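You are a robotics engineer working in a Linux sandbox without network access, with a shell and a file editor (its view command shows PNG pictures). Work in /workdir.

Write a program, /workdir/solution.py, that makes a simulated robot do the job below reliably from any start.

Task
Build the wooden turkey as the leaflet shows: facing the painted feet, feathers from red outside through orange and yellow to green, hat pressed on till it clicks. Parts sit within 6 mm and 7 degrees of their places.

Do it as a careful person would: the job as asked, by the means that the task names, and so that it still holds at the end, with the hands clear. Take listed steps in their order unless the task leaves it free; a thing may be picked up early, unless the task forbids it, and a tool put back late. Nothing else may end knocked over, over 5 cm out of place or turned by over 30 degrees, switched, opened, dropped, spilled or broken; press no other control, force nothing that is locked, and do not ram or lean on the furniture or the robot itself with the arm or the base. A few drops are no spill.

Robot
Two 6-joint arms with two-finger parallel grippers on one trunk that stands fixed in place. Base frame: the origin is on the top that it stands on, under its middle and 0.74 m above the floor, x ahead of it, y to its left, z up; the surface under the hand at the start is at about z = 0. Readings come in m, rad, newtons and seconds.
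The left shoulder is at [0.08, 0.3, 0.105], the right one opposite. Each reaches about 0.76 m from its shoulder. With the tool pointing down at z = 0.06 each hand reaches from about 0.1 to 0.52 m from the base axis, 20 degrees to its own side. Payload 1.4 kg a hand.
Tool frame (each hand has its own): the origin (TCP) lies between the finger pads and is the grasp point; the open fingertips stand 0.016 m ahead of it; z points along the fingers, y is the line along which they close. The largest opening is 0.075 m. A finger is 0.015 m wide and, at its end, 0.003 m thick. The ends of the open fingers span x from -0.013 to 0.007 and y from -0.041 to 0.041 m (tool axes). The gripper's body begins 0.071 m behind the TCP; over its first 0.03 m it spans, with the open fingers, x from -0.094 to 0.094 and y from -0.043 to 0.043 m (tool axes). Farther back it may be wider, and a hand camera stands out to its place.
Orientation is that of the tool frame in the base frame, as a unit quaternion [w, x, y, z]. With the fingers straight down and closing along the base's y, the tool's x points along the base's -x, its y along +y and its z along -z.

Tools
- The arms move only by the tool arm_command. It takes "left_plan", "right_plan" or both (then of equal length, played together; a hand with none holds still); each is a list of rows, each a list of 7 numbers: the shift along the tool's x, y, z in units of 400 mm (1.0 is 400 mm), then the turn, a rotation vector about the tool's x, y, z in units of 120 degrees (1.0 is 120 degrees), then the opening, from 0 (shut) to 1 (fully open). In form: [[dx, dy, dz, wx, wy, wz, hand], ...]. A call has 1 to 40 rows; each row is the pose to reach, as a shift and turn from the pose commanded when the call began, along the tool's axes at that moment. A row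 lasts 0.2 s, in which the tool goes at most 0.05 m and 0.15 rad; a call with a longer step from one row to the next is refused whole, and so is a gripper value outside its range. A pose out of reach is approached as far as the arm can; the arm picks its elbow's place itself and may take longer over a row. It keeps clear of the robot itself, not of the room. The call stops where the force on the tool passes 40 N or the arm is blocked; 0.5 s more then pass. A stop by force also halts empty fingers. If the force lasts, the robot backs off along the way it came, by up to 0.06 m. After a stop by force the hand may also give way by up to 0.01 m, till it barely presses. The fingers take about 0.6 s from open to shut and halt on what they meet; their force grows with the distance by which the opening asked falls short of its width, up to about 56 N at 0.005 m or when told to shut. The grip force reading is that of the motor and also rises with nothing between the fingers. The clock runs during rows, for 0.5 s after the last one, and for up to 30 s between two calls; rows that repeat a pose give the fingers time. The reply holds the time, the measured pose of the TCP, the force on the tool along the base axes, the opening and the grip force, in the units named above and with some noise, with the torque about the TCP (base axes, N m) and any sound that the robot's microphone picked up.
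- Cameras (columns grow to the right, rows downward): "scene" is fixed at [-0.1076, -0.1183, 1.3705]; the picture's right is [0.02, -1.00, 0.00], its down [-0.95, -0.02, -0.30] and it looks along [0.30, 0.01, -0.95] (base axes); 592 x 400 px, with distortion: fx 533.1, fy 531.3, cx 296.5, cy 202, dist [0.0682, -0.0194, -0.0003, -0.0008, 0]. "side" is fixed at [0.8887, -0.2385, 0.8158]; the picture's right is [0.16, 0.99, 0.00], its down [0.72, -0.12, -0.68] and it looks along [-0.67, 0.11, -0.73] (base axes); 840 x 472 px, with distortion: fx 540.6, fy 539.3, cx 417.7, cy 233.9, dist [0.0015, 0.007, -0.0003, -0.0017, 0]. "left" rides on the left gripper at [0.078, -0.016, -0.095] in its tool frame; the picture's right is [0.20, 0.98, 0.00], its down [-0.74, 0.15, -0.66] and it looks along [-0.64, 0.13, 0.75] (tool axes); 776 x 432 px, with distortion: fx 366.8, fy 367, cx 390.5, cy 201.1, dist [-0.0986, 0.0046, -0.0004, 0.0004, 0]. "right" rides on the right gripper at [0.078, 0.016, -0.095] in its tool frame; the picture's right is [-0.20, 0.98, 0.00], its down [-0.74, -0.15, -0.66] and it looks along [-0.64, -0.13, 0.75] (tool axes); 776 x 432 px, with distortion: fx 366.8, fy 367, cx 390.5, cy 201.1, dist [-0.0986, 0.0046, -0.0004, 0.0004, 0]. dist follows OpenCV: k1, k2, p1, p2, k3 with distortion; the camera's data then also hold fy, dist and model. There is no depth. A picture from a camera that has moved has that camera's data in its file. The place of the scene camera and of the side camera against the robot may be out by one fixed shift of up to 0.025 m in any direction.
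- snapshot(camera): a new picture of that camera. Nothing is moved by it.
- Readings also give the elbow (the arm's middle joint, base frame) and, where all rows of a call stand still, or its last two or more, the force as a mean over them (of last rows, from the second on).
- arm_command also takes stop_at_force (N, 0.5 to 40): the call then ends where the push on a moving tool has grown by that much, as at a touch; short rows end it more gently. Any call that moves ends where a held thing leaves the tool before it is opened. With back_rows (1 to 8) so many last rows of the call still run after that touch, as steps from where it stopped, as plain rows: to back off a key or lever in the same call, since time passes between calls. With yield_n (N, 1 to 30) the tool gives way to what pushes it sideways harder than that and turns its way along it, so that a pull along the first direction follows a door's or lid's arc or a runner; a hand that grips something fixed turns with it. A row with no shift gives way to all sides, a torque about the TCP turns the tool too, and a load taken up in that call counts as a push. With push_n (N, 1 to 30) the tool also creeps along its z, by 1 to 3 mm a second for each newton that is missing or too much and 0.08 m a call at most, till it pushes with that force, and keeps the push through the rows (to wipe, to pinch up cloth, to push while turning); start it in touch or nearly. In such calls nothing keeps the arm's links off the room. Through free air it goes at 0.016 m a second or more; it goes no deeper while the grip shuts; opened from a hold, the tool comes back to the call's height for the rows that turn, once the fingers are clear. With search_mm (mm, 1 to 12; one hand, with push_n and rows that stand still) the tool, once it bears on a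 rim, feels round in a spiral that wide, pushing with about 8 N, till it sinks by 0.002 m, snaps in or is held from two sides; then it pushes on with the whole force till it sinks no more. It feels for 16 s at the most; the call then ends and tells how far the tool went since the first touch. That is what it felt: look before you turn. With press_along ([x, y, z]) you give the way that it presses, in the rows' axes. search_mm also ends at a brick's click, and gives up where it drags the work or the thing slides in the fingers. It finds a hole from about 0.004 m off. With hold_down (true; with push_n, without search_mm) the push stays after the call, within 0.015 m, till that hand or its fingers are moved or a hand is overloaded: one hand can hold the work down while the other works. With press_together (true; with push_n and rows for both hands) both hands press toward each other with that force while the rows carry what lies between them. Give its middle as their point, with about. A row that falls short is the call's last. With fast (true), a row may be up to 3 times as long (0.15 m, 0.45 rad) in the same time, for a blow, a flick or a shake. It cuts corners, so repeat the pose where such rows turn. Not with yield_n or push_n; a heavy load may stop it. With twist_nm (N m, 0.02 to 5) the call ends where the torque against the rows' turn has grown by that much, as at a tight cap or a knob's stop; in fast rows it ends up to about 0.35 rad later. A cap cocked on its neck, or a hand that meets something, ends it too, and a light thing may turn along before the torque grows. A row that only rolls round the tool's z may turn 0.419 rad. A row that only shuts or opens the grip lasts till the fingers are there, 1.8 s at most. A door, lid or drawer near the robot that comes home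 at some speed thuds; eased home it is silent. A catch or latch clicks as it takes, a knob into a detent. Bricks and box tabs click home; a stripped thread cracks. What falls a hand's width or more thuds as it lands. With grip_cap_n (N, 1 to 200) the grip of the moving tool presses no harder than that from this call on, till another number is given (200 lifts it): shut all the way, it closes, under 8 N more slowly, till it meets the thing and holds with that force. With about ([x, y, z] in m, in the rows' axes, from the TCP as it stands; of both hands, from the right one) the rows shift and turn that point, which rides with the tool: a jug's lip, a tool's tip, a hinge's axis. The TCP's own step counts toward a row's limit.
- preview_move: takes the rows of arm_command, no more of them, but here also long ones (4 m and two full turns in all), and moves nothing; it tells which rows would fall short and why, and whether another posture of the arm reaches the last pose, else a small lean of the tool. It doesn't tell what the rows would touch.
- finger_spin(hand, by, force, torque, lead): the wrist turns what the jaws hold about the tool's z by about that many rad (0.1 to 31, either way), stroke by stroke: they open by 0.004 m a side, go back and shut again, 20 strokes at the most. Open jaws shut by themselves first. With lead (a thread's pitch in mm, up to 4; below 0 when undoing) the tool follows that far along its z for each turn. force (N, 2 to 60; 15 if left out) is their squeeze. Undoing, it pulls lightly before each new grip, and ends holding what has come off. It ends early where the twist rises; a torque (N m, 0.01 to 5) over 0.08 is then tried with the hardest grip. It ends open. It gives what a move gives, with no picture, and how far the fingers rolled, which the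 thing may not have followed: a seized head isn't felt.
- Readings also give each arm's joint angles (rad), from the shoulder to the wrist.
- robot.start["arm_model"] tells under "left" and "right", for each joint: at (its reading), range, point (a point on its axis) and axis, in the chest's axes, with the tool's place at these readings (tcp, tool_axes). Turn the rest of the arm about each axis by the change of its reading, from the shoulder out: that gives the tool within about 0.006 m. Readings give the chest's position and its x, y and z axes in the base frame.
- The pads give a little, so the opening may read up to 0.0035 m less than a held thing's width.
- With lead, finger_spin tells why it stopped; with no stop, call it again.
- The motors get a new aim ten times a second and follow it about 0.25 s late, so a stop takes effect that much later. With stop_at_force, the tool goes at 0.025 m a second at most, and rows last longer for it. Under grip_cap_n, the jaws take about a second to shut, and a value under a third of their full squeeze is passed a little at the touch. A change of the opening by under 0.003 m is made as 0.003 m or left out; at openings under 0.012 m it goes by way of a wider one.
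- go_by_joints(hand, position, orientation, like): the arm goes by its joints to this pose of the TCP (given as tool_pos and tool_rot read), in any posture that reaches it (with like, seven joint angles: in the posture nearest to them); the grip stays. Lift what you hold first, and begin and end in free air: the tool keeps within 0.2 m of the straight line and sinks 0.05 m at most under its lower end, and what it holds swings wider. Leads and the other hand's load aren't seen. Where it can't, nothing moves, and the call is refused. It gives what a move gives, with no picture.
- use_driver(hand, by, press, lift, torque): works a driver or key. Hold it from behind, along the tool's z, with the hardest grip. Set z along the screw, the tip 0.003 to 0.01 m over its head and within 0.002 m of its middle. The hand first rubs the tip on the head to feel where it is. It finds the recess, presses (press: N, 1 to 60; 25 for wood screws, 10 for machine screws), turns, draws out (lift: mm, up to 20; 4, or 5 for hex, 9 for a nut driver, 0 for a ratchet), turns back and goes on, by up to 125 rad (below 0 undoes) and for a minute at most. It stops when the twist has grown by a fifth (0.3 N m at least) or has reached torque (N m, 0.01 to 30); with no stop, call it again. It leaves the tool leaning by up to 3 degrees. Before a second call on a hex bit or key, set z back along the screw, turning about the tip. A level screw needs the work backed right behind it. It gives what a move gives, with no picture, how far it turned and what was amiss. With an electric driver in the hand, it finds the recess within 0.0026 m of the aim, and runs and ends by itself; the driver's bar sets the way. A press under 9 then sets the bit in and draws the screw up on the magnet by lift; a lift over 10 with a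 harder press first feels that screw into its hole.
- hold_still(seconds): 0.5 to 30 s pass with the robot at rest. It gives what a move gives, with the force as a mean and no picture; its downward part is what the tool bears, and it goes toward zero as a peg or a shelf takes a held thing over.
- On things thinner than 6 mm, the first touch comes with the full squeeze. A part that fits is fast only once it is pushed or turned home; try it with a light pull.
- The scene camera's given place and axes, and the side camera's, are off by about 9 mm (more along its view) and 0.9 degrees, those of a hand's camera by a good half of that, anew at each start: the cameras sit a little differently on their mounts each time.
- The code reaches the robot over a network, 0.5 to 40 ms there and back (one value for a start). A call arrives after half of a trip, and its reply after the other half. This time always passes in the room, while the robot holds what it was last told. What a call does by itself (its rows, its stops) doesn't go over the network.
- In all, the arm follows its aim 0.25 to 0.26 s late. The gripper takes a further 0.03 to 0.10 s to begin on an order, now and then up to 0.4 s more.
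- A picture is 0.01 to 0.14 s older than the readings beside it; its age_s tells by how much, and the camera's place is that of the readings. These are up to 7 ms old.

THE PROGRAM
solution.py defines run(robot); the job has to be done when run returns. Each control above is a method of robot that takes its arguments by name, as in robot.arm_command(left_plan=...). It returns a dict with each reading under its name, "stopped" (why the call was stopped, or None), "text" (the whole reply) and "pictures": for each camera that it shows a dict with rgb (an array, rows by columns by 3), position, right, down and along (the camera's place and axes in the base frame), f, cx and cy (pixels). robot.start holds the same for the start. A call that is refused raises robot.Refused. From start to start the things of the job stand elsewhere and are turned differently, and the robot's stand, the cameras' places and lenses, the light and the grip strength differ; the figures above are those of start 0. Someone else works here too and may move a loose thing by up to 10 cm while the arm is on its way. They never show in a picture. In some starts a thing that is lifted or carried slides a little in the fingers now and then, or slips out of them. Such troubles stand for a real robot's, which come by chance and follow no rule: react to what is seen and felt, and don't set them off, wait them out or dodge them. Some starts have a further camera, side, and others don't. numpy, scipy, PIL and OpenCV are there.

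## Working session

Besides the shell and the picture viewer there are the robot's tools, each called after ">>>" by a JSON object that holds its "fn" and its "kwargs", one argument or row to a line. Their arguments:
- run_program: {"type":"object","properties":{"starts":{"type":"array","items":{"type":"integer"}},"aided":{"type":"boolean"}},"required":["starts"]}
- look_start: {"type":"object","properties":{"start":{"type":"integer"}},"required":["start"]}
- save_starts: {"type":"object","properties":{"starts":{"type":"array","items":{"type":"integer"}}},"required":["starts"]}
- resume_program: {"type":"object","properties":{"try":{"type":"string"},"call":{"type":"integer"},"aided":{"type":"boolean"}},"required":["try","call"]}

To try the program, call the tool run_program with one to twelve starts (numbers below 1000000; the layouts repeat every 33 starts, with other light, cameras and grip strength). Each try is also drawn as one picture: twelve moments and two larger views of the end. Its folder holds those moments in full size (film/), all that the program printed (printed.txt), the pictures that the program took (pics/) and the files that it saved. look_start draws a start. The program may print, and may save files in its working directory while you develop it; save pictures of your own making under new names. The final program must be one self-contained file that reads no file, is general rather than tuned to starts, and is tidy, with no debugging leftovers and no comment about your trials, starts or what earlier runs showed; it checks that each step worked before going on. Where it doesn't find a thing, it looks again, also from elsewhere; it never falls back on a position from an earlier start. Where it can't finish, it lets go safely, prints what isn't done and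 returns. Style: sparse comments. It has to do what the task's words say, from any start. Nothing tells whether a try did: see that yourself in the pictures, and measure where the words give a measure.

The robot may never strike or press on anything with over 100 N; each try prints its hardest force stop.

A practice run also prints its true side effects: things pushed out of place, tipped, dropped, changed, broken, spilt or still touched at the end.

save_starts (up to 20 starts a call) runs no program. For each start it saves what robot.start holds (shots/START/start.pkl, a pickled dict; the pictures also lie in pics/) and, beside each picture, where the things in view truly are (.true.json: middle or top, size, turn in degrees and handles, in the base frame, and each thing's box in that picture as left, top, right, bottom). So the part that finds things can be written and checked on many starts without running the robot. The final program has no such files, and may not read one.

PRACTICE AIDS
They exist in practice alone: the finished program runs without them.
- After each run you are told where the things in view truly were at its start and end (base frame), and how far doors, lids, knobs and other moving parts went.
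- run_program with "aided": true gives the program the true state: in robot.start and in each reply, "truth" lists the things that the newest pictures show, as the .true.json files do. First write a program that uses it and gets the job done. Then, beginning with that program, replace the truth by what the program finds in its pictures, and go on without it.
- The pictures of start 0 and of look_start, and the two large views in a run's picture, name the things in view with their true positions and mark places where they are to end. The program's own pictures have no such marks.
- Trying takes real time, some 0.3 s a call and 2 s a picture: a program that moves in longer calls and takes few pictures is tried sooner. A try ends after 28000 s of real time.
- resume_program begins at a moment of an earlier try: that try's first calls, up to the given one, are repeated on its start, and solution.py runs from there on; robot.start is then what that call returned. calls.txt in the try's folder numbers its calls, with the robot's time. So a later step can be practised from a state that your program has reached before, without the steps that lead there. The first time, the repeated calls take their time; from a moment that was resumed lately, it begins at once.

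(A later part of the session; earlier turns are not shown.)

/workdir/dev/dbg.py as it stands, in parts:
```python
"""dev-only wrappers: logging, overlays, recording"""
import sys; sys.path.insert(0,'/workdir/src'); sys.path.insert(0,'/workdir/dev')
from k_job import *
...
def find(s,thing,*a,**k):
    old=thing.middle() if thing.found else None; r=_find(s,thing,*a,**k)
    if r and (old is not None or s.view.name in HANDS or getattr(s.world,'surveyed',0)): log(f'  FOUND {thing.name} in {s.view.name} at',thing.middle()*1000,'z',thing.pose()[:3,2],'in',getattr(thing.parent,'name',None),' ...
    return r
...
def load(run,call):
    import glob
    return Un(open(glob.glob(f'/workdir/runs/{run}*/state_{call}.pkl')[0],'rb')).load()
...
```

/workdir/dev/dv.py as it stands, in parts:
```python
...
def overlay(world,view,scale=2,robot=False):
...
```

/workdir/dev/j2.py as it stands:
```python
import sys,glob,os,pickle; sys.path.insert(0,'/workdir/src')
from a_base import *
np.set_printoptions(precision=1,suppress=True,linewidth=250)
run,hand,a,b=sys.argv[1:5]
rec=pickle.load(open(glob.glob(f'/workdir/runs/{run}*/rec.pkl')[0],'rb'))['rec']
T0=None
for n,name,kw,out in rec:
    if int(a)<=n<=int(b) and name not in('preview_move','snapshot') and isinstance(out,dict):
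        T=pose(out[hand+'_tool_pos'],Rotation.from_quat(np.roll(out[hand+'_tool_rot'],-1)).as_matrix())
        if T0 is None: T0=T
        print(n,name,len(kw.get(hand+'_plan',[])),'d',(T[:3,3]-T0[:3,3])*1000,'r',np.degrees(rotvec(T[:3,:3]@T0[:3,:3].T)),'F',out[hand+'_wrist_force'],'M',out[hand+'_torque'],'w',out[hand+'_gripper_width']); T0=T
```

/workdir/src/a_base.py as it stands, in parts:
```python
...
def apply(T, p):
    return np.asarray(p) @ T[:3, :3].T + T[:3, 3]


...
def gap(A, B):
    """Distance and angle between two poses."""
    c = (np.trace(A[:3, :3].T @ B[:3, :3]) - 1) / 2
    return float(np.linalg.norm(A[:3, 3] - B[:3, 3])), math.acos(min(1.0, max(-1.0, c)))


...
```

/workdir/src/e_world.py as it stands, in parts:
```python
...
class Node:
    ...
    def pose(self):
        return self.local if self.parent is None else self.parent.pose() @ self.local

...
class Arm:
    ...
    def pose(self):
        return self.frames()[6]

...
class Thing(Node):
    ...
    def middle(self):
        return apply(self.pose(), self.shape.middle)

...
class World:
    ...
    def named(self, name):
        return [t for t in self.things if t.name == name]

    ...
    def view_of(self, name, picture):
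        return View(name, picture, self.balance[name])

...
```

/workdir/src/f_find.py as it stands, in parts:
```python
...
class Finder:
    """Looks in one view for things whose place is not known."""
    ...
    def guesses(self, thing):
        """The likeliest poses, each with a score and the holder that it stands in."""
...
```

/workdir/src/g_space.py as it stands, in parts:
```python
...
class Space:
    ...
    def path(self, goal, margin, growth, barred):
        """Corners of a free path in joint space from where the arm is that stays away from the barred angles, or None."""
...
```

View /tmp/m.jpg

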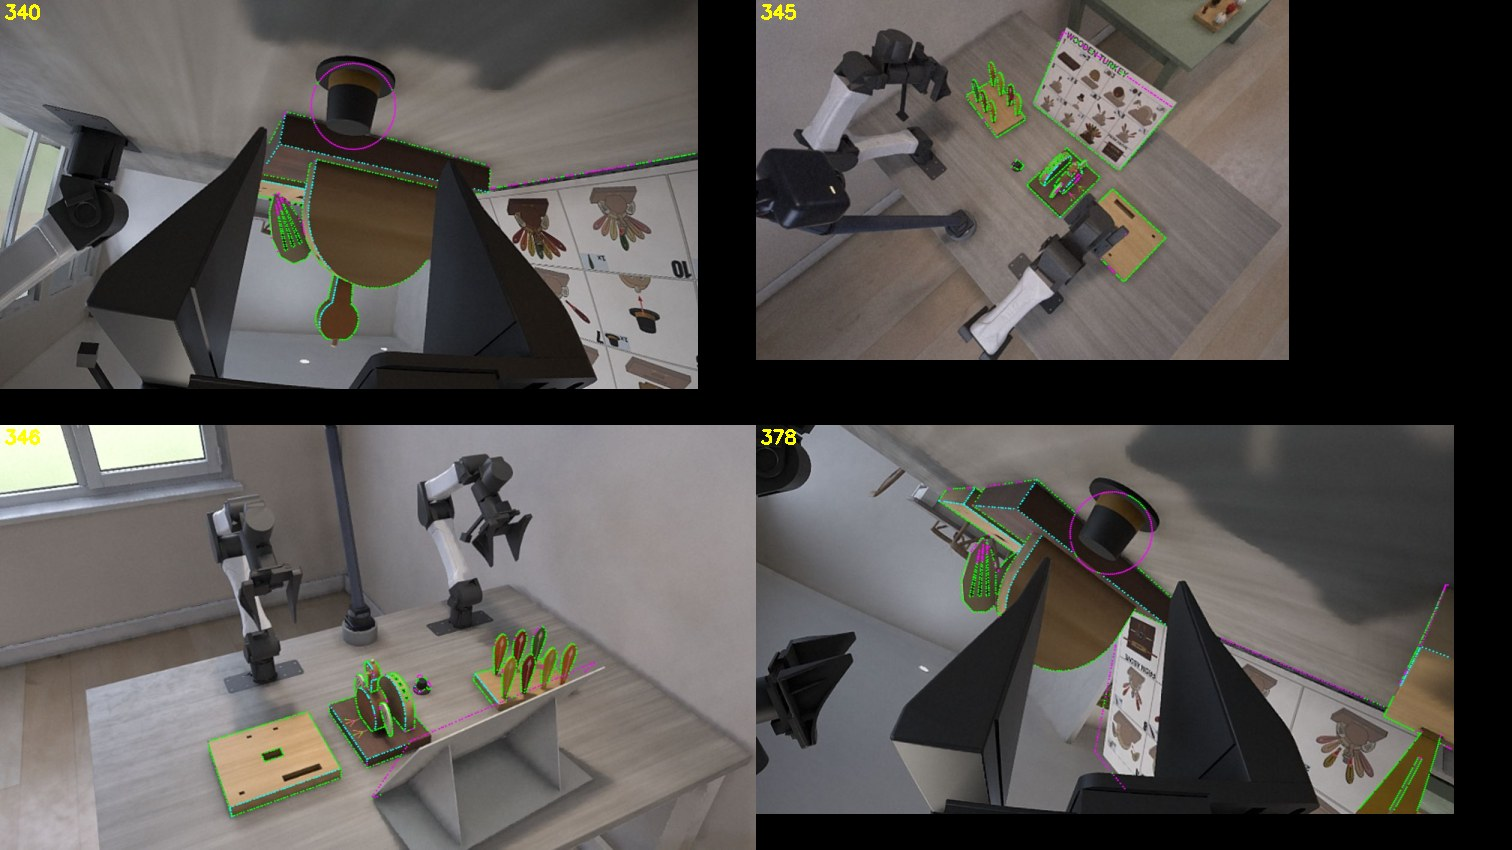

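```bash
cd /workdir; cat >> dev/dbg.py <<'E'
def picture(run,call):
    import glob
    rec=pickle.load(open(glob.glob(f'/workdir/runs/{run}*/rec.pkl')[0],'rb'))['rec']
    n,name,kw,out=next(r for r in rec if r[0]==call); c=kw['camera']; p=out['pictures'][c]
    return c,dict(p,rgb=cv2.imdecode(p['rgb'],1))
E
cat > dev/k7.py <<'E'
import os,sys; os.chdir('/tmp'); sys.path.insert(0,'/workdir/dev')
from dbg import *
run,state,call,name=sys.argv[1:5]
b=load(run,state); w=b.world; v=w.view_of(*picture(run,int(call)))
t=w.named(name)[0]; print(t.middle()*1000,t.pose()[:3,2],t.found)
f=Finder(w,v); t.found=False
for s,T,h in f.guesses(t): print(f'{s:.2f}',apply(T,t.shape.middle)*1000,T[:3,2],h and h.name)
t.found=True; w.last={}
print(f.find(t,0.75),w.last.get(t),t.middle()*1000,t.pose()[:3,2])
cv2.imwrite('/tmp/m.jpg',overlay(w,v,1.5))
E
python3 dev/k7.py 032_start2 340r 340 hat;  python3 dev/k7.py 032_start2 340r 378 hat >/dev/null; python3 dev/k7.py 032_start2 346 345 hat; python3 dev/k7.py 032_start2 346 346 hat;  cat src/c_kit.py | sed -n 95,214p
```

```text
[295.4  28.5  16.2] [ 0.2 -0.9 -0.4] True
0.48 [294.   30.   14.8] [0. 0. 1.] None
0.40 [298.   26.   16.5] [ 0.9  0.3 -0.4] None
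0.40 [296.   22.   16.5] [-0.9 -0.3 -0.4] None
0.39 [286.   46.   16.5] [-0.9 -0.1 -0.4] None
0.34 [296.   42.   16.5] [ 0.8 -0.5 -0.4] None
True (99/98,152,s9,x1)(18/18,159,s12,x0)(15/15,156,s12,x0)(26/24,168,s14,x3)(25/24,144,s12,x0) [293.7  33.6  15. ] [0. 0. 1.]
[295.4  28.4  16.2] [ 0.2 -0.9 -0.4] True
0.23 [296.   30.   16.5] [ 0.  -0.9 -0.4] None
0.22 [292.   34.   16.5] [-0.9 -0.1 -0.4] None
0.20 [296.   32.   16.5] [ 0.6 -0.8 -0.4] None
0.20 [292.   28.   16.5] [-0.6 -0.8 -0.4] None
0.20 [292.   36.   16.5] [-0.8  0.5 -0.4] None
True (82/69,22,s2,x0)(61/61,23,s2,x0)(53/48,21,s2,x1)(50/50,20,s2,x1)(82/82,22,s2,x0) [292.2  35.6  16.5] [-0.8  0.4 -0.4]
[295.4  28.4  16.2] [ 0.2 -0.9 -0.4] True
0.28 [290.   38.   16.5] [ 0.7  0.6 -0.4] None
0.26 [288.   34.   16.5] [-0.2 -0.9 -0.4] None
0.21 [294.   34.   14.8] [0. 0. 1.] None
0.20 [308.   28.   16.5] [ 0.9  0.1 -0.4] None
0.19 [300.   34.   16.5] [-0.6  0.8 -0.4] None
True (72/62,32,s3,x0)(71/65,31,s2,x2)(99/99,35,s2,x0)(34/32,34,s2,x0)(78/78,37,s2,x0) [294.2  33.2  14.8] [0. 0. 1.]
        s.mark(face(-7.9), np.array(arc(4.7, 57, 0, 330, 12)) + [x, 0], 1, 2.5)
    return s.done(4)


def wing_shape():
    outline = [(-5.2, 0), (-9.7, 4.7), (-12.8, 8.6), (-11.9, 22.8), (0, 31.8), (20.2, 32.4), (45.8, 24.1), (61.3, 12.4),
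               (51.1, 4.8), (30.1, 0)]
    s = Shape().add(plate(outline, 6), "wing").add(tenon(9, 6, 20.7), "wing")
    for y in (-3, 3):
        for low, high, tip in ((22.9, 25.8, (50, 15.9)), (14.8, 17.7, (55.5, 12.3)), (6.9, 9.7, (60, 8.7))):
            s.mark(face(y), [(3.9, low), (3.9, high), tip], -1, 2)
    return s.done(4)


def feather_shape(paint):
    vane = mirrored([(3.7, 0), (13, 56), (16.3, 82), (16.3, 96.4), (13.2, 110.5), (7.2, 121), (0, 126)])
    s = Shape().add(plate(vane, 5.9), paint).add(tenon(9, 5.9, 16), paint)
    for y in (-2.95, 2.95):
        s.mark(face(y), stroke((0, 15.8), (0, 86.7), 1.9), 1).mark(face(y), mirrored([(0, 86.7), (5, 99.4), (0, 115)]), 1, 4)
    return s.done(5)


def leaflet_shape():
    s = Shape().add([(x, y + d, z) for x in (-210, 210) for y, z in ((-88, 1), (40, 265)) for d in (0, 1.5)], "paper")
    return s.add(box((-190, 190), (-80, 97), [0]) + box((-190, 190), (40, 44), [245]), "grey", seen=False).done()


class Grasp:
    """A pose of the tool on a part, with the part's width there and a cost for how poorly it holds."""

    def __init__(self, T, width, cost):
        self.pose, self.width, self.cost = T, width, cost


def pinches(closing, width, spots, angles, both=False, short=0):
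    """Grasps that close along an axis of the part and come in at these angles about it. spots: x, z and a cost."""
    straight = np.cross(closing, -Y if closing[1] == 0 else X)
    straight = straight * (-1 if straight[2] > 0 else 1)
    return [Grasp(frame([x / 1000, 0, z / 1000], rot(closing * a) @ straight, closing * way) @ pose(-Z * short / 1000), width / 1000, cost)
            for x, z, cost in spots for a in np.radians(angles) for way in ((1, -1) if both else (1,))]


def flat_pinches(closing, width, spots, thickness, both=False):
    """Grasps across a plate that lies on a top, with the fingertips down to its far face."""
    return [g for a in around(45) for g in pinches(
        closing, width, spots, [a - 90, a + 90], both, 15.4 - (thickness / 2 - 6.6 * abs(math.sin(rad(a)))) / math.cos(rad(a)))]


def rim_pinches(width, radius, height, depths, angles):
    return [g for a in angles for depth, cost in depths for g in pinches(
        Y, width, [((radius - depth) * math.sin(rad(a)), height + (radius - depth) * math.cos(rad(a)), cost)], [a])]


def around(limit, size=15):
    return np.arange(-limit, limit + 1, size)


def lying(shape, R):
    """The shape's pose on a level top when it is turned by R, its middle over the origin."""
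    middle = R @ shape.middle
    return pose([-middle[0], -middle[1], -(shape.corners @ R.T)[:, 2].min()], R)


class Kind:
    """What is known beforehand of one sort of thing. Its tenon is so long and goes so deep into its socket."""

    def __init__(self, shape, tenon=0, depth=0, mass=0.01, grasps=(), turns=1, tilts=(0,), wobble=0.3):
        self.shape, self.tenon, self.depth, self.mass, self.wobble = shape, tenon / 1000, depth / 1000, mass, wobble
        self.paint = shape.solids[0].paint
        self.turns = [turn(Z, 2 * math.pi * k / turns) for k in range(turns)]
        self.rests = [lying(shape, rot(X * rad(t)) if np.isscalar(t) else rot(np.radians(t))) for t in tilts]
        self.grasps = [g for g in grasps if self.fits(g)]

    def fits(self, grasp):
        shapes = hand_shapes("left", grasp.pose, grasp.width + 0.002)[:7]
        return min(self.shape.distance(apply(T, s.probes)).min() - (0.004 if s is PALM else 0) for s, T in shapes) > 0

    def home(self, mouth):
        return mouth @ pose(Z * (self.tenon - self.depth))


TAIL_GRASPS = rim_pinches(24, 65, 35, [(58, 0.2), (42, 0), (26, 0.05), (10, 0.3)], around(90))
BODY_GRASPS = (rim_pinches(36, 50, 42, [(56, 0.2), (40, 0), (24, 0.05), (10, 0.3)], around(105))
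               + pinches(X, 40, [(0, -8.5, 1.0)], [-135, -120, -105, -90, 90, 105, 120, 135]))
WING_GRASPS = (pinches(Y, 6, [(-3, 19, 0.1), (4, 21, 0), (18, 20, 0.2), (33, 17, 0.5), (48, 14, 0.7)], around(165), both=True)
               + pinches(Z, 32.4, [(15, 16.2, 0.6)], [-120, -90, -60, 60, 90, 120], both=True)
               + flat_pinches(Z, 32.4, [(15, 16.2, 0.8)], 6, both=True))
HEAD_GRASPS = (pinches(Y, 16, [(0, 69, 0.4), (13, 54, 0.4), (-13, 54, 0.4), (0, 10, 0.3)], around(135), both=True)
               + pinches(X, 19.5, [(0, 14, 0.2)], around(135), both=True)
               + flat_pinches(X, 19.5, [(0, 14, 0.4)], 12, both=True)
               + [g for a in around(40, 20) for closing in [rot(Y * rad(a)) @ X] for g in
                  pinches(closing, 42, [(0, 52, 0.1 + abs(a) / 200)], around(135), both=True)
                  + flat_pinches(closing, 42, [(0, 52, 0.3 + abs(a) / 200)], 14, both=True)])
HAT_GRASPS = pinches(Y, 27.5, [(0, 21, 0)], around(105, 7.5)) + pinches(Y, 44, [(0, 1.5, 0.8)], 180 + around(45), short=9)
FEATHER_GRASPS = (pinches(Y, 6, [(0, 114, 0.3), (0, 98, 0.15), (0, 82, 0.05), (0, 66, 0), (0, 42, 0.15), (0, 20, 0.3)], around(135))
                  + pinches(X, 32.6, [(0, 89, 0.3)], around(135)) + pinches(X, 32.6, [(0, 94, 0.5)], around(135), short=6)
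                  + pinches(X, 28.8, [(0, 58, 0.5)], around(135)) + pinches(X, 22.5, [(0, 42, 0.5)], around(135))
                  + flat_pinches(X, 32.6, [(0, 89, 0.8)], 5.9) + flat_pinches(X, 22.5, [(0, 42, 1.0)], 5.9))

KINDS = {
    "stand": Kind(stand_shape()),
    "rack": Kind(rack_shape(), turns=2),
    "quiver": Kind(Shape().add(box((-105, 105), (-65, 65), (0, 22)), "pine").done(), turns=2),
    "leaflet": Kind(leaflet_shape()),
    "tail": Kind(tail_shape(), 14, 14, 0.17, TAIL_GRASPS, 2, (0, 90)),
    "body": Kind(body_shape(), 14, 14, 0.17, BODY_GRASPS, 2, (0, 90), 1.0),
    "wing": Kind(wing_shape(), 20.7, 19.2, 0.01, WING_GRASPS, 1, (90, -90), 1.0),
    "head": Kind(head_shape(), 20.4, 19.1, 0.02, HEAD_GRASPS, 1, (77.5, -90), 8.0),
    "hat": Kind(Shape().add(drum((22, 0), (22, 3))).add(drum((14.6, 3), (12, 29.7))).done(4), 9, 8.6, 0.01, HAT_GRASPS, 24, (0, 180, 110.5)),
    **{paint: Kind(feather_shape(paint), 16, 19.3, 0.01, FEATHER_GRASPS, 2, (90,), 1.5) for paint in FEATHERS}}

# Where a part stands in another thing; that thing's symmetry gives the rest.
SOCKETS = {
    "rack": [("tail", at(-40, 75, 26)), ("wing", at(30, -75, 26)), ("wing", at(-30, -75, 26) @ HALF_TURN),
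             ("body", at(0, 0, 26)), ("head", at(85, 75, 26)), ("head", at(85, 75, 26) @ HALF_TURN)],
    "quiver": [("feather", at(x, y, 21)) for y, xs in ((-45, (-54, 0, 54)), (45, (-81, -27, 27, 81))) for x in xs],
    "stand": [("tail", TAIL_SLOT), ("body", BODY_SLOT)],
    "body": [("wing", KINDS["wing"].home(WING_SOCKETS[0])), ("head", KINDS["head"].home(NECK_SOCKET))],
    "head": [("hat", KINDS["hat"].home(HAT_SEAT))],
    "tail": [("feather", KINDS["red"].home(FAN_SOCKETS[k])) for k in range(4)]}
```

```bash
cd /workdir; dev/L 032_start3 | grep -v fingers\ [lr] | sed -n '/step 8 orange/,$p' | head -70 | cut -c1-250
```

```text
=== step 8 orange call 480 t=566.1 real 689
 > pick call 480 orange [326.   56.5  76.3] left at [  0.   0. 114.] z[ 5.  0. -9.] w6 open36 cost0.6 [  95.8 1906.7    4.4    2.9]
  look 485 left red+(32/30,57,s0,x1)(32/30,57,s0,x1)(97/97,50,s6,x1) [11 seen]
  look 488 left body+(59/48,46,s0,x0)(61/50,46,s0,x0)(64/50,45,s1,x0) [11 seen]
    shortfall call 494 0.1 F [-3.1, 1.1, -2.2]
  look 495 left hat+(58/58,20,s0,x0)(58/58,20,s0,x0)(81/81,20,s2,x1) orange+(88/63,147,s1,x2) [12 seen]
 > seat call 495 orange left at [  1.1  -0.  114.8] z[ 5.  0. -9.] w6 open36 cost0.4
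  look 498 left orange+(86/65,141,s1,x2) [6 seen]
    tip call 498 [-0.  -3.5 12.6] rot [-0.3  0.1 -0.4] sd [1.5 0.3 0.4] F [0.0, 0.1, -0.1]
 > helper_view call 498 
    tip call 502 [-1.7  0.1  2. ] rot [0.1 0.2 0.2] sd [1.7 0.9 0.6] F [0.6, 0.8, 1.1]
    tip call 504 [0.3 1.5 2.5] rot [ 0.3 -0.  -0. ] sd [1.7 0.9 0.6] F [0.5, -0.5, 2.2]
  look 505 left orange+(94/54,115,s1,x1) [6 seen]
  look 506 right orange+(99/98,170,s1,x3) [15 seen]
    tip call 506 [-2.4  3.5  3.2] rot [0.4 0.8 0.1] sd [0.2 0.2 0.2] F [0.5, -0.5, 2.2]
    tip call 508 [-0.1 -0.3  3.4] rot [0.1 0.2 0.1] sd [0.6 0.6 0.4] F [0.5, 0.2, 1.4]
  look 509 left orange+(94/52,129,s1,x0) [6 seen]
  look 510 right orange+(98/98,171,s0,x1) [15 seen]
    tip call 510 [ 0.2 -1.8  3.2] rot [-0.1  0.2  0.1] sd [0.2 0.2 0.2] F [0.5, 0.2, 1.4]
    tip call 512 [ 1.4 -2.3  2.7] rot [-0.3  0.  -0.1] sd [0.4 0.4 0.3] F [0.2, 0.3, 1.1]
    tip call 514 [ 0.5 -3.3  2. ] rot [-0.4  0.  -0.1] sd [0.5 0.5 0.3] F [0.0, -0.3, 1.1]
    tip call 516 [-0.2 -3.1  1.8] rot [-0.3  0.1 -0.3] sd [0.5 0.6 0.4] F [0.2, 0.1, 0.5]
    tip call 518 [-0.2 -2.2  1.9] rot [-0.1 -0.1 -0.2] sd [0.7 0.7 0.4] F [0.6, -0.4, 1.3]
    tip call 520 [ 1.3 -0.6  2.1] rot [ 0.1 -0.1 -0.2] sd [0.7 0.8 0.5] F [0.6, 0.1, 1.1]
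  look 521 left orange+(95/59,115,s1,x0) [6 seen]
  look 522 right orange+(99/98,168,s0,x0) [15 seen]
    tip call 522 [0.7 1.3 2.5] rot [ 0.2 -0.1  0.1] sd [0.2 0.2 0.2] F [0.6, 0.1, 1.1]
    tip call 524 [-0.2  0.2 -3.1] rot [-0.1  0.1  0.1] sd [0.6 0.6 0.4] F [1.1, 1.2, 2.1]
    tip call 526 [-0.2  0.5 -7. ] rot [0.2 0.1 0.4] sd [0.8 0.8 0.5] F [-0.3, 0.0, 1.6]
  look 530 left orange+(78/34,95,s1,x0) [7 seen]
  look 531 right orange+(99/98,147,s0,x2) [15 seen]
    tip call 531 [  0.2  -0.5 -19.5] rot [-0.6  0.1 -0. ] sd [0.2 0.3 0.2] F [0.1, -0.3, -0.7]
 > let_go call 531 
  look 538 left orange?(64/62,92,s8,x5)(53/53,91,s8,x3)(67/66,95,s29,x1) [5 seen]
 > confirm call 538 ['orange']
  look 543 right red?(67/58,12,s1,x0)(67/58,12,s1,x0)(67/58,12,s7,x0) [10 seen]
=== step 9 orange call 543 t=656.4 real 801
 > pick call 543 orange [444.7 169.1  76.2] left at [ 0.   5.2 97. ] z[ 0. -9. -5.] w33 open49 cost0.8 [  12.2 1924.6    1.4    0.7]
  look 550 left green?(26/26,185,s2,x7)(26/26,185,s2,x7)(74/74,177,s46,x1) [2 seen]
  look 553 left green-(12/12,219,s4,x9)(11/11,220,s3,x18)(27/18,209,s69,x5) orange-(28/26,208,s2,x1)(28/26,208,s1,x0)(20/17,189,s26,x6) [1 seen]
!!! MISHAP call 553 the orange is not as it was thought to be
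 > recover call 553 [('green', 1, True), ('orange', 1, True)]
 > overview call 555 
  look 558 scene green+(16/16,25,s0,x0)(16/16,25,s0,x0)(100/100,27,s2,x5) [13 seen]
  look 559 side  [16 seen]
 > confirm call 559 []
=== step 9 orange call 559 t=671.1 real 817
 > pick call 559 orange [445.7 169.1  76.2] left at [ 0.  13.7 96.9] z[ 0. -9. -5.] w33 open63 cost2.5 [  12.6 2011.     1.4    0.7]
  look 564 left  [4 seen]
  look 567 left  [3 seen]
    shortfall call 575 0.4 F [0.1, 0.0, -1.8]
  look 576 left orange+(98/95,62,s2,x0) [3 seen]
 > hand_over call 576 orange to right at [ 0.   5.2 97. ] z[ 0. -9. -5.] w33 open53 cost0.0 site [428.5 -32.8 382.4]
  look 583 left orange+(99/99,211,s1,x2) [3 seen]
  look 584 right orange+(98/98,214,s1,x2) [1 seen]
  look 587 left orange+(99/99,212,s1,x1) [3 seen]
  look 588 right orange+(99/99,248,s1,x2) [1 seen]
!!! MISHAP call 596 the fingers shut to 41 mm on the orange
 > recover call 596 [('orange', 1, True)]
  look 601 left orange+(99/99,196,s1,x1) [3 seen]
=== step 9 orange call 601 t=713.5 real 865
 > hand_over call 601 orange to right at [ 0.  13.7 96.9] z[ 0. -9. -5.] w33 open53 cost0.0 site [351.1 -75.5 259.5]
  look 608 left orange+(98/97,190,s1,x0) [2 seen]
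  look 609 right quiver+(60/60,42,s0,x1)(60/60,42,s0,x1)(93/93,42,s7,x0) orange+(99/99,249,s1,x4) [3 seen]
  look 612 left orange+(96/96,190,s1,x0) [2 seen]
  look 613 right orange+(99/99,247,s1,x0) [3 seen]
!!! MISHAP call 617 the fingers shut to 38 mm on the orange
 > recover call 617 [('orange', 1, True)]
  look 622 left orange+(98/98,190,s1,x0) [2 seen]
=== step 7 red call 622 t=737.1 real 894
```

```bash
cd /workdir; dev/M 032_start3 3 0.45 550 553 564 567 576 587 588 601 613; dev/L 032_start3 | grep -v fingers\ [lr] | sed -n '/step 7 red call 622/,$p' | head -36 | cut -c1-250
```

```text
=== step 7 red call 622 t=737.1 real 894
 > set_down call 622 
  look 637 left  [5 seen]
  FOUND orange in left at [234.2 220.1   3. ] z [0.4 0.9 0. ] in None was None
 > hunt call 637 []
 > overview call 637 
  look 640 scene  [13 seen]
  look 641 side  [16 seen]
=== step 9 orange call 641 t=760.3 real 920
 > pick call 641 orange [234.3 220.9   3.1] left at [  0.  -12.4  42. ] z[ 0. 10. -0.] w22 open30 cost3.7 [0. 0. 0. 0.]
  look 646 left orange+(0/0,242,s3,x0)(0/0,243,s1,x0)(99/98,184,s16,x16) [5 seen]
!!! MISHAP call 646 the orange is not as it was thought to be
 > recover call 646 []
=== step 9 orange call 648 t=769.5 real 928
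 > pick call 648 orange [207.2 237.8   3.1] left at [ 0.  13.6 38.3] z[  0. -10.   3.] w22 open30 cost3.7 [ 0.6 98.3  0.1  0.1]
  look 653 left orange+(5/5,203,s2,x0)(4/4,194,s1,x0)(96/96,195,s16,x11) [3 seen]
!!! MISHAP call 653 the orange is not as it was thought to be
 > recover call 653 []
=== step 9 orange call 655 t=779.1 real 937
 > pick call 655 orange [186.1 252.5   3. ] left at [  0.  -12.4  42. ] z[ 0. 10. -0.] w22 open52 cost3.9 [  0.7 232.7   0.2   0.1]
  look 662 left stand?(50/0,22,s0,x0)(50/0,22,s0,x0)(69/0,20,s5,x1) [5 seen]
  look 665 left  [5 seen]
  look 672 left orange+(97/97,189,s6,x7) [5 seen]
 > hand_over call 672 orange to right at [ 0.   4.2 98.2] z[ 0. -7. -7.] w33 open53 cost0.0 site [449.7   9.5 416.3]
  look 677 left orange+(94/94,189,s1,x4) [2 seen]
  look 678 right orange+(96/96,205,s1,x3) [2 seen]
  look 681 left orange+(93/93,190,s1,x2) [2 seen]
  look 682 right orange+(98/98,214,s1,x1) [2 seen]
  look 693 right orange+(99/99,239,s3,x5) [2 seen]
 > seat call 693 orange right at [-0.1  4.  97.1] z[ 0. -7. -7.] w33 open41 cost1.1
!!! MISHAP call 697 the left arm is held up
 > recover call 697 []
  look 698 right orange+(98/98,239,s1,x2) [2 seen]
=== step 9 orange call 698 t=822.1 real 986
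 > seat call 698 orange right at [-0.1  4.1 97. ] z[ 0. -7. -7.] w33 open41 cost1.9
!!! MISHAP call 702 the left arm is held up
```

View /tmp/m.jpg

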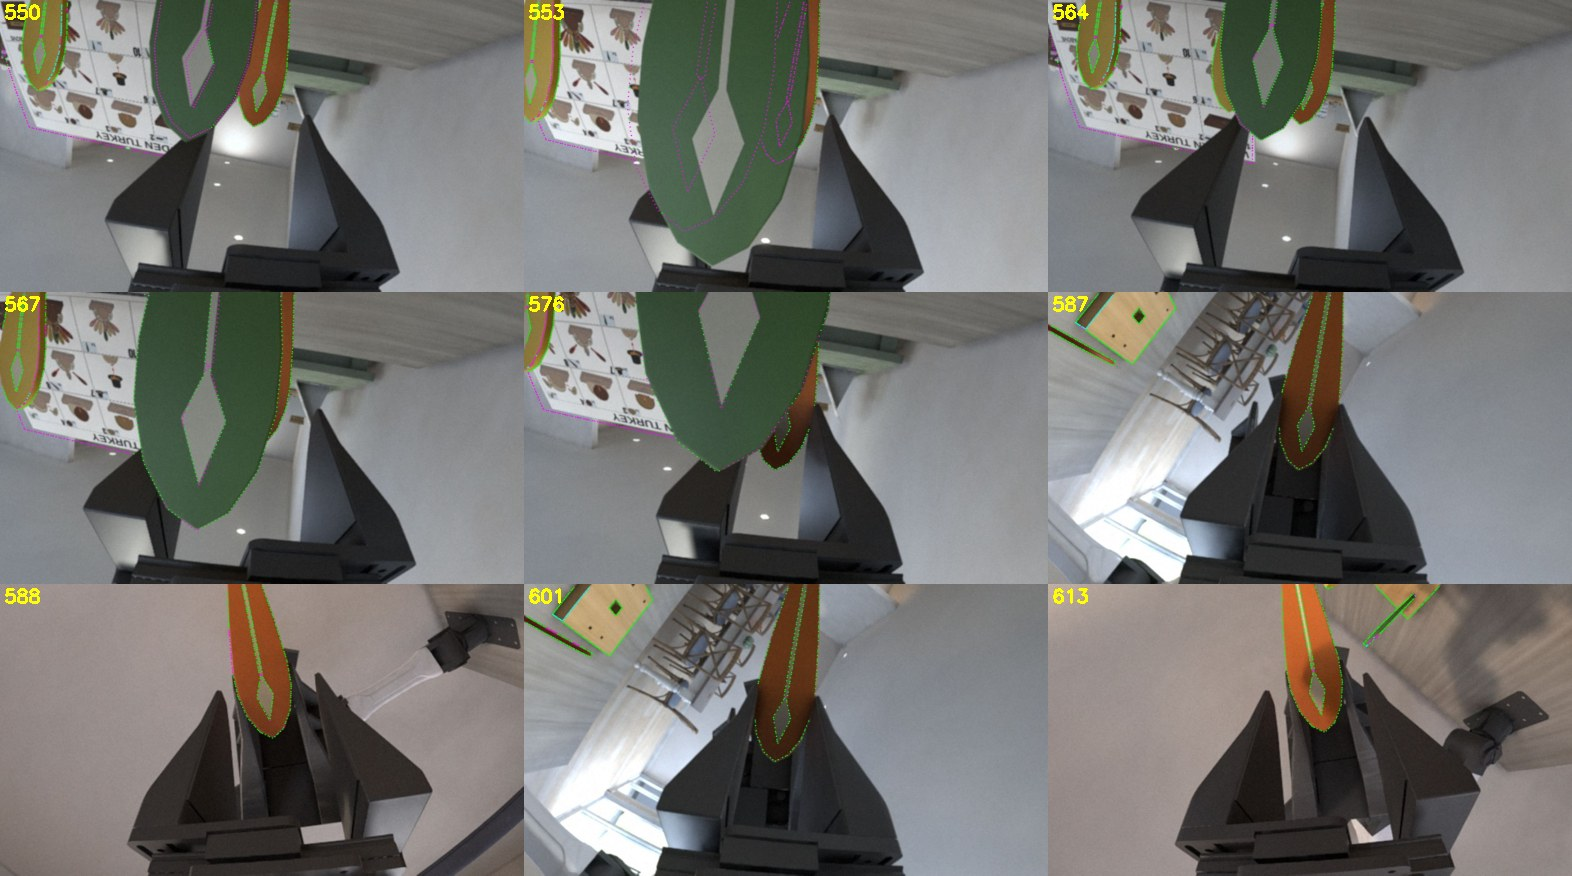

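```bash
cd /workdir; dev/M 032_start3 3 0.45 609 637 646 653 662 672; cat > dev/k8.py <<'E'
import os,sys; os.chdir('/tmp'); sys.path.insert(0,'/workdir/dev')
from dbg import *
for st in sys.argv[2:]:
    b=load(sys.argv[1],st); o=''
    for s in b.steps:
        c=[(np.linalg.norm(t.middle()-apply(s.pose(),t.shape.middle))*1000,math.degrees(min(gap(t.local@u,s.socket)[1] for u in t.kind.turns)),t.found) for t in b.world.named(s.name) if t.parent is s.owner]
        if c: c=min(c); o+=f' {s.name}:{c[0]:.1f}/{c[1]:.1f}'+('' if c[2] else 'LOST')
    print(st,o)
E
python3 dev/k8.py 032_start3 480 543 601 617r 622 641 1008; python3 dev/j2.py 032_start3 left 622 665
```

```text
480  tail:0.9/0.7 body:0.4/0.3 wing:0.4/0.4 wing:1.3/2.7 head:0.5/1.1 hat:0.6/1.1 red:2.8/1.2 red:3.5/3.2
543  tail:0.7/0.5 body:0.5/0.4 wing:0.8/1.6 wing:1.4/2.4 head:0.4/0.9 hat:0.3/2.4 red:2.8/2.5 red:3.6/3.0 orange:2.8/2.5 orange:126.0/66.5
601  tail:0.6/0.6 body:0.5/0.4 wing:0.8/1.6 wing:1.4/2.4 head:0.4/0.9 hat:0.3/2.3 red:2.8/2.5 red:4.9/4.3 orange:2.6/2.5 orange:125.6/66.5
617r  tail:0.4/0.4 body:0.5/0.4 wing:0.8/1.6 wing:1.4/2.4 head:0.4/0.9 hat:0.3/2.4 red:2.8/2.5 red:5.6/5.1 orange:2.6/2.5 orange:125.6/66.5
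622  tail:0.4/0.4 body:0.5/0.4 wing:0.8/1.6 wing:1.4/2.4 head:0.4/0.9 hat:0.3/2.5 red:2.8/2.5 red:5.6/5.1 orange:2.6/2.5 orange:125.6/66.5
641  tail:0.5/0.5 body:0.4/0.3 wing:0.8/1.6 wing:1.4/2.4 head:0.4/0.9 hat:0.3/2.7 red:2.9/2.5 red:3.7/3.9 orange:2.6/2.5 orange:125.5/66.5
1008  tail:0.7/0.5 body:0.3/0.4 wing:0.8/1.6 wing:1.4/2.4 head:0.4/0.8 hat:0.2/2.6 red:3.0/2.9 red:3.8/3.7 orange:2.8/2.8 orange:3.4/3.2 yellow:2.8/3.0 yellow:3.2/3.2 green:0.5/0.8
624 arm_command 0 d [0. 0. 0.] r [0. 0. 0.] F [0.6, -1.0, 1.0] M [0.04, -0.01, 0.01] w 0.0318
626 arm_command 24 d [ -30.4  236.9 -149.5] r [-21.9 133.4  73.4] F [0.7, -0.8, 0.7] M [-0.04, -0.03, 0.0] w 0.0318
628 arm_command 8 d [ -14.5   41.5 -104.1] r [ 1.1 49.9 25.3] F [0.4, -0.9, 0.3] M [-0.04, -0.06, 0.01] w 0.0318
630 arm_command 9 d [  1.6  -3.2 -31.2] r [-0.6 -0.4 -0.9] F [0.1, 0.1, 2.3] M [0.04, -0.01, -0.04] w 0.0318
632 arm_command 3 d [-3.8  1.1  0.6] r [ 0.   0.7 -0.4] F [-1.0, 3.2, 5.5] M [0.01, -0.09, 0.13] w 0.0628
634 arm_command 9 d [ 7.2  3.  54.6] r [ 0.3 -0.7  1.4] F [0.7, 0.0, -1.2] M [0.04, 0.01, -0.05] w 0.0628
636 arm_command 7 d [-35.1 -92.7 104.7] r [-11.7 -26.3 -28.5] F [-0.1, 0.3, -2.2] M [0.06, 0.0, 0.05] w 0.0628
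639 arm_command 11 d [ 37.5 133.6  94.7] r [ 41.7 -58.9 -13.1] F [-0.6, 0.1, -0.8] M [-0.04, 0.06, -0.02] w 0.0628
643 arm_command 3 d [0.2 1.5 2.3] r [ 0.6 -0.8  0.4] F [1.3, -1.0, -0.2] M [-0.02, 0.03, 0.0] w 0.0308
645 arm_command 18 d [ -20.9  -92.4 -200. ] r [  44.9   41.7 -111.2] F [1.2, 0.0, 0.7] M [0.01, 0.0, 0.03] w 0.0308
648 arm_command 3 d [-0.9 -0.9 -0.4] r [-0.1  0.   0.2] F [0.8, -0.2, -0.1] M [0.0, 0.0, -0.05] w 0.0308
650 arm_command 24 d [-42.6  -3.5  12.9] r [ 10.2 -27.8 151.8] F [0.4, -1.8, 1.2] M [0.02, 0.0, 0.02] w 0.0308
652 arm_command 5 d [ 13.1   1.3 -14. ] r [ 1.6 -8.1 25.4] F [0.6, -1.9, 1.6] M [-0.01, 0.06, -0.02] w 0.0308
655 arm_command 3 d [ 3.7 -3.4 -0.6] r [-0.9 -0.9 -0.6] F [-0.1, 0.4, -0.8] M [0.01, 0.0, 0.01] w 0.0308
657 arm_command 3 d [ 0.7 -0.7  0. ] r [-0.  -0.1 -0.3] F [-0.3, -0.8, 1.3] M [-0.03, 0.0, 0.0] w 0.0528
659 arm_command 23 d [-14.1  19.1  19.6] r [  -1.2   25.2 -156. ] F [0.1, 0.3, 0.6] M [-0.09, 0.01, 0.0] w 0.0528
661 arm_command 2 d [-10.3  16.5 -16.7] r [-0.7 -2.9 -5.6] F [1.0, -0.4, 1.0] M [0.01, 0.04, 0.05] w 0.0528
664 arm_command 6 d [  0.1   0.4 -37.7] r [0.  1.4 0.3] F [-1.4, -0.7, 1.4] M [0.06, -0.01, 0.02] w 0.0528
```

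View /tmp/m.jpg

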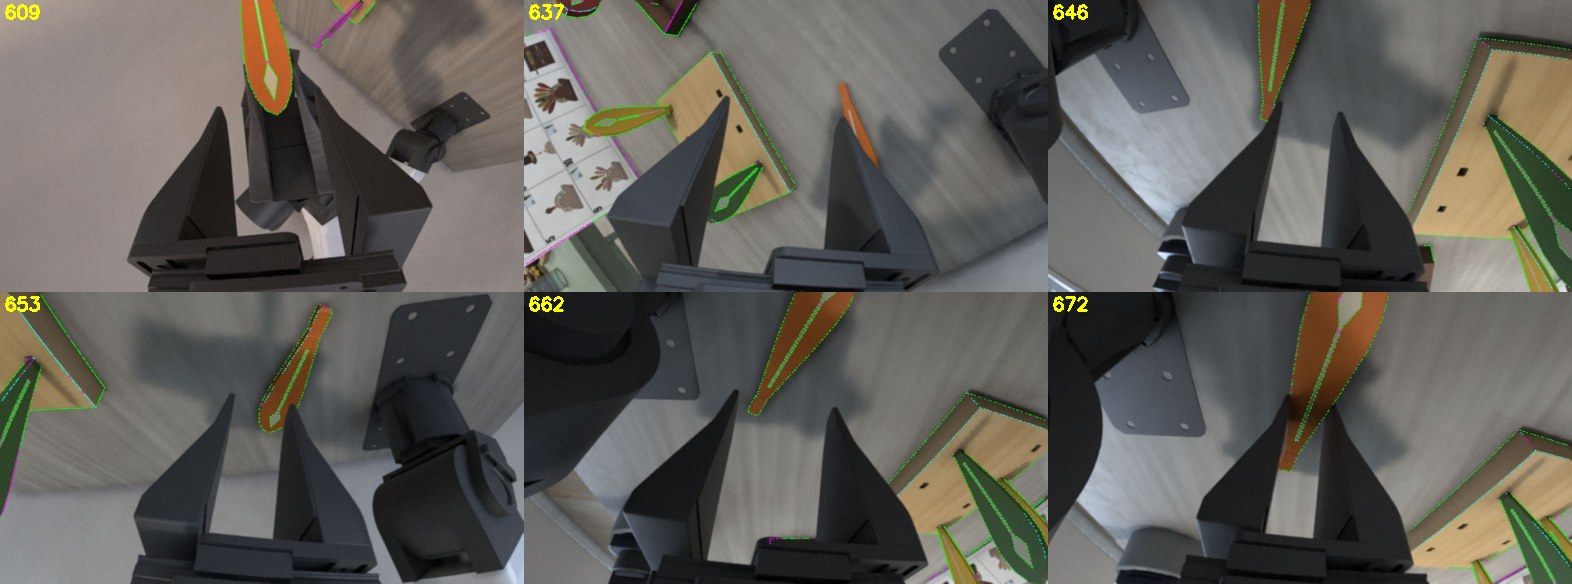

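```bash
cd /workdir; dev/L 032_start3 | grep -v fingers\ [lr] | sed -n '/step 11 yellow/,$p' | grep -v "tip call" | head -62 | cut -c1-230;  python3 dev/j2.py 032_start3 left 800 842 | cut -c1-150
```

```text
=== step 11 yellow call 795 t=935.0 real 1139
 > pick call 795 yellow [434.9 115.   76.4] right at [ 0.  0. 66.] z[ 9.  0. -5.] w6 open36 cost0.2 [   1.5   19.1 4264.6   12.7]
  look 804 right quiver?(92/92,12,s1,x0)(92/92,12,s1,x0)(92/92,12,s12,x0) [2 seen]
  look 807 right  [3 seen]
    shortfall call 817 9.0 F [0.0, -1.0, -1.4]
    shortfall call 819 10.2 F [0.4, -1.2, -2.4]
    shortfall call 821 8.9 F [-1.6, -0.4, -1.8]
    shortfall call 823 9.1 F [0.3, -0.4, -2.1]
    shortfall call 825 11.0 F [-0.6, -0.5, -1.8]
    shortfall call 827 6.6 F [0.0, -0.2, -1.3]
    shortfall call 829 9.7 F [-0.7, -0.8, -0.7]
    shortfall call 831 9.0 F [-0.5, -0.7, -1.5]
    shortfall call 833 6.9 F [0.2, -0.5, -2.2]
    shortfall call 835 8.8 F [-1.0, -0.3, -1.7]
    shortfall call 837 7.4 F [-1.2, 0.1, -2.5]
    shortfall call 839 9.9 F [-0.3, -1.1, -2.0]
!!! MISHAP call 841 the yellow sticks in the quiver
 > recover call 841 []
=== step 11 yellow call 845 t=1003.6 real 1208
 > pick call 845 yellow [429.5 111.5  79.1] right at [ 0.   5.2 97. ] z[ 0. -9. -5.] w33 open63 cost2.3 [   2.    20.2 4632.2   21.1]
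  look 850 right orange?(100/100,11,s2,x3)(100/100,11,s2,x6)(100/100,11,s34,x0) [3 seen]
  look 853 right quiver+(50/50,105,s2,x14)(51/51,104,s2,x14)(100/100,119,s9,x2) green?(62/60,211,s4,x9)(53/51,212,s4,x10)(65/64,214,s77,x1) [3 seen]
    shortfall call 863 -2.7 F [-1.8, -5.6, -1.5]
  look 864 right green?(51/51,48,s21,x3)(51/51,48,s29,x1)(9/9,112,s144,x5) yellow+(98/98,237,s3,x9) [1 seen]
 > seat call 864 yellow right at [-0.1 -0.3 90.7] z[ 0. -9. -5.] w33 open41 cost2.1
  look 867 right yellow+(97/96,219,s1,x1) [6 seen]
  look 870 right yellow+(98/97,220,s1,x0) [6 seen]
  look 873 right yellow+(97/96,221,s1,x0) [6 seen]
  look 878 right yellow+(99/97,221,s1,x1) [6 seen]
  look 886 right yellow+(99/99,206,s1,x1) [8 seen]
 > let_go call 886 
  look 891 right  [6 seen]
=== step 12 green call 891 t=1054.7 real 1265
 > pick call 891 green [344.9 165.6  76.8] left at [ 0.   5.2 97. ] z[ 0. -9. -5.] w33 open63 cost1.0 [   2.5    0.2    6.9 4281.7]
  REPLY 897 stopped in row 16 (left hand): the arm was blocked (forearm on something outside); the commanded pose is now the measured one | the left forearm leant on something, up to 22 N / stops so f
!!! MISHAP call 897 the left arm was stopped: stopped in row 16 (left hand): the arm was blocked (forearm on something outside); the commanded pose is now the measured one
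 > recover call 897 []
=== step 12 green call 897 t=1062.7 real 1270
 > pick call 897 green [344.9 165.6  76.8] right at [ 0.  0. 66.] z[ 7.  0. -7.] w6 open36 cost0.1 [   2.5    0.2    6.9 4281.7]
  REPLY 898 None | the left forearm leant on something, up to 5 N / stops so far: 1
  REPLY 900 None | stops so far: 1
  REPLY 902 None | stops so far: 1
  REPLY 904 None | stops so far: 1
  look 905 right  [2 seen]
  REPLY 907 None | stops so far: 1
  look 908 right  [2 seen]
  REPLY 910 None | stops so far: 1
  REPLY 912 None | stops so far: 1
  REPLY 914 None | stops so far: 1
  REPLY 916 None | stops so far: 1
  REPLY 918 None | stops so far: 1
    shortfall call 918 13.7 F [-0.3, -1.0, -1.6]
  REPLY 920 None | stops so far: 1
    shortfall call 920 12.3 F [0.9, -0.2, -1.4]
  REPLY 922 None | stops so far: 1
    shortfall call 922 14.4 F [-1.0, -0.4, -1.8]
  REPLY 924 None | stops so far: 1
    shortfall call 924 12.7 F [0.7, 0.1, -1.3]
  REPLY 926 None | stops so far: 1
    shortfall call 926 -1.1 F [-2.0, -1.8, -0.8]
  look 927 right green+(78/78,91,s1,x1) [2 seen]
 > hand_over call 927 green to left at [ 0.  0. 20.] z[7. 0. 7.] w6 open26 cost0.0 site [380.9   0.9 309.5]
801 arm_command 0 d [0. 0. 0.] r [0. 0. 0.] F [0.3, -1.9, -0.7] M [-0.06, 0.04, -0.01] w 0.0408
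803 arm_command 0 d [-0.1  0.1  0.1] r [ 0.  -0.2 -0.2] F [0.0, -0.8, -1.2] M [-0.06, 0.06, 0.0] w 0.0408
806 arm_command 0 d [-0.1  0.   0.1] r [0. 0. 0.] F [0.1, -1.1, -0.6] M [-0.05, 0.08, 0.01] w 0.0408
809 arm_command 0 d [-0.2  0.1  0.2] r [0. 0. 0.] F [0.0, -2.2, -1.0] M [-0.04, 0.04, 0.02] w 0.0408
811 arm_command 0 d [-0.1  0.   0.1] r [0. 0. 0.] F [-0.4, -1.4, 0.0] M [-0.01, 0.03, 0.01] w 0.0408
813 arm_command 0 d [ 0.2  0.2 -0.1] r [ 0.  -0.1  0. ] F [-0.2, -0.6, -0.9] M [-0.04, 0.03, 0.01] w 0.0408
815 arm_command 0 d [-0.1  0.1  0.1] r [-0.   0.   0.2] F [0.0, 0.0, -0.2] M [0.0, 0.03, 0.03] w 0.0408
817 arm_command 0 d [-0.2  0.1  0.2] r [0. 0. 0.] F [-0.5, -1.1, -1.1] M [-0.02, 0.04, 0.0] w 0.0408
819 arm_command 0 d [-0.1  0.   0.1] r [0. 0. 0.] F [-0.1, -1.4, -0.2] M [0.0, 0.03, 0.02] w 0.0408
821 arm_command 0 d [-0.3 -0.2  0.3] r [ 0.1 -0.1  0.1] F [0.1, -0.9, -0.7] M [-0.04, 0.05, 0.01] w 0.0408
823 arm_command 0 d [-0.1  0.   0.1] r [0. 0. 0.] F [0.6, -0.6, -1.0] M [-0.05, 0.04, 0.02] w 0.0408
825 arm_command 0 d [-0.3  0.1  0.3] r [ 0.  -0.1 -0.2] F [-0.1, -0.5, -0.6] M [0.01, 0.03, 0.02] w 0.0408
827 arm_command 0 d [-0.1  0.   0.1] r [0. 0. 0.] F [0.0, -0.1, -0.6] M [-0.03, 0.04, 0.01] w 0.0408
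829 arm_command 0 d [-0.3  0.4  0.6] r [-0.  -0.2  0.2] F [0.9, -1.5, 0.8] M [-0.06, 0.05, 0.03] w 0.0408
831 arm_command 0 d [-0.1  0.   0.1] r [0. 0. 0.] F [0.3, -0.3, -0.8] M [-0.02, 0.02, 0.01] w 0.0408
833 arm_command 0 d [-0.2  0.   0.2] r [0. 0. 0.] F [0.2, -0.3, -0.5] M [-0.04, 0.01, 0.03] w 0.0408
835 arm_command 0 d [-0.1  0.   0.1] r [0. 0. 0.] F [0.6, -0.6, -1.1] M [-0.01, 0.03, 0.0] w 0.0408
837 arm_command 0 d [-0.1  0.1  0.1] r [ 0.1 -0.1 -0.1] F [0.6, -0.8, 0.8] M [-0.01, 0.01, 0.0] w 0.0408
839 arm_command 0 d [ 0.  -0.2 -0.1] r [0. 0. 0.] F [0.4, 0.0, -0.7] M [0.0, 0.04, -0.02] w 0.0408
841 arm_command 0 d [-0.1  0.   0.1] r [-0.   0.   0.2] F [0.0, -0.1, 0.3] M [-0.03, -0.01, 0.01] w 0.0408
```

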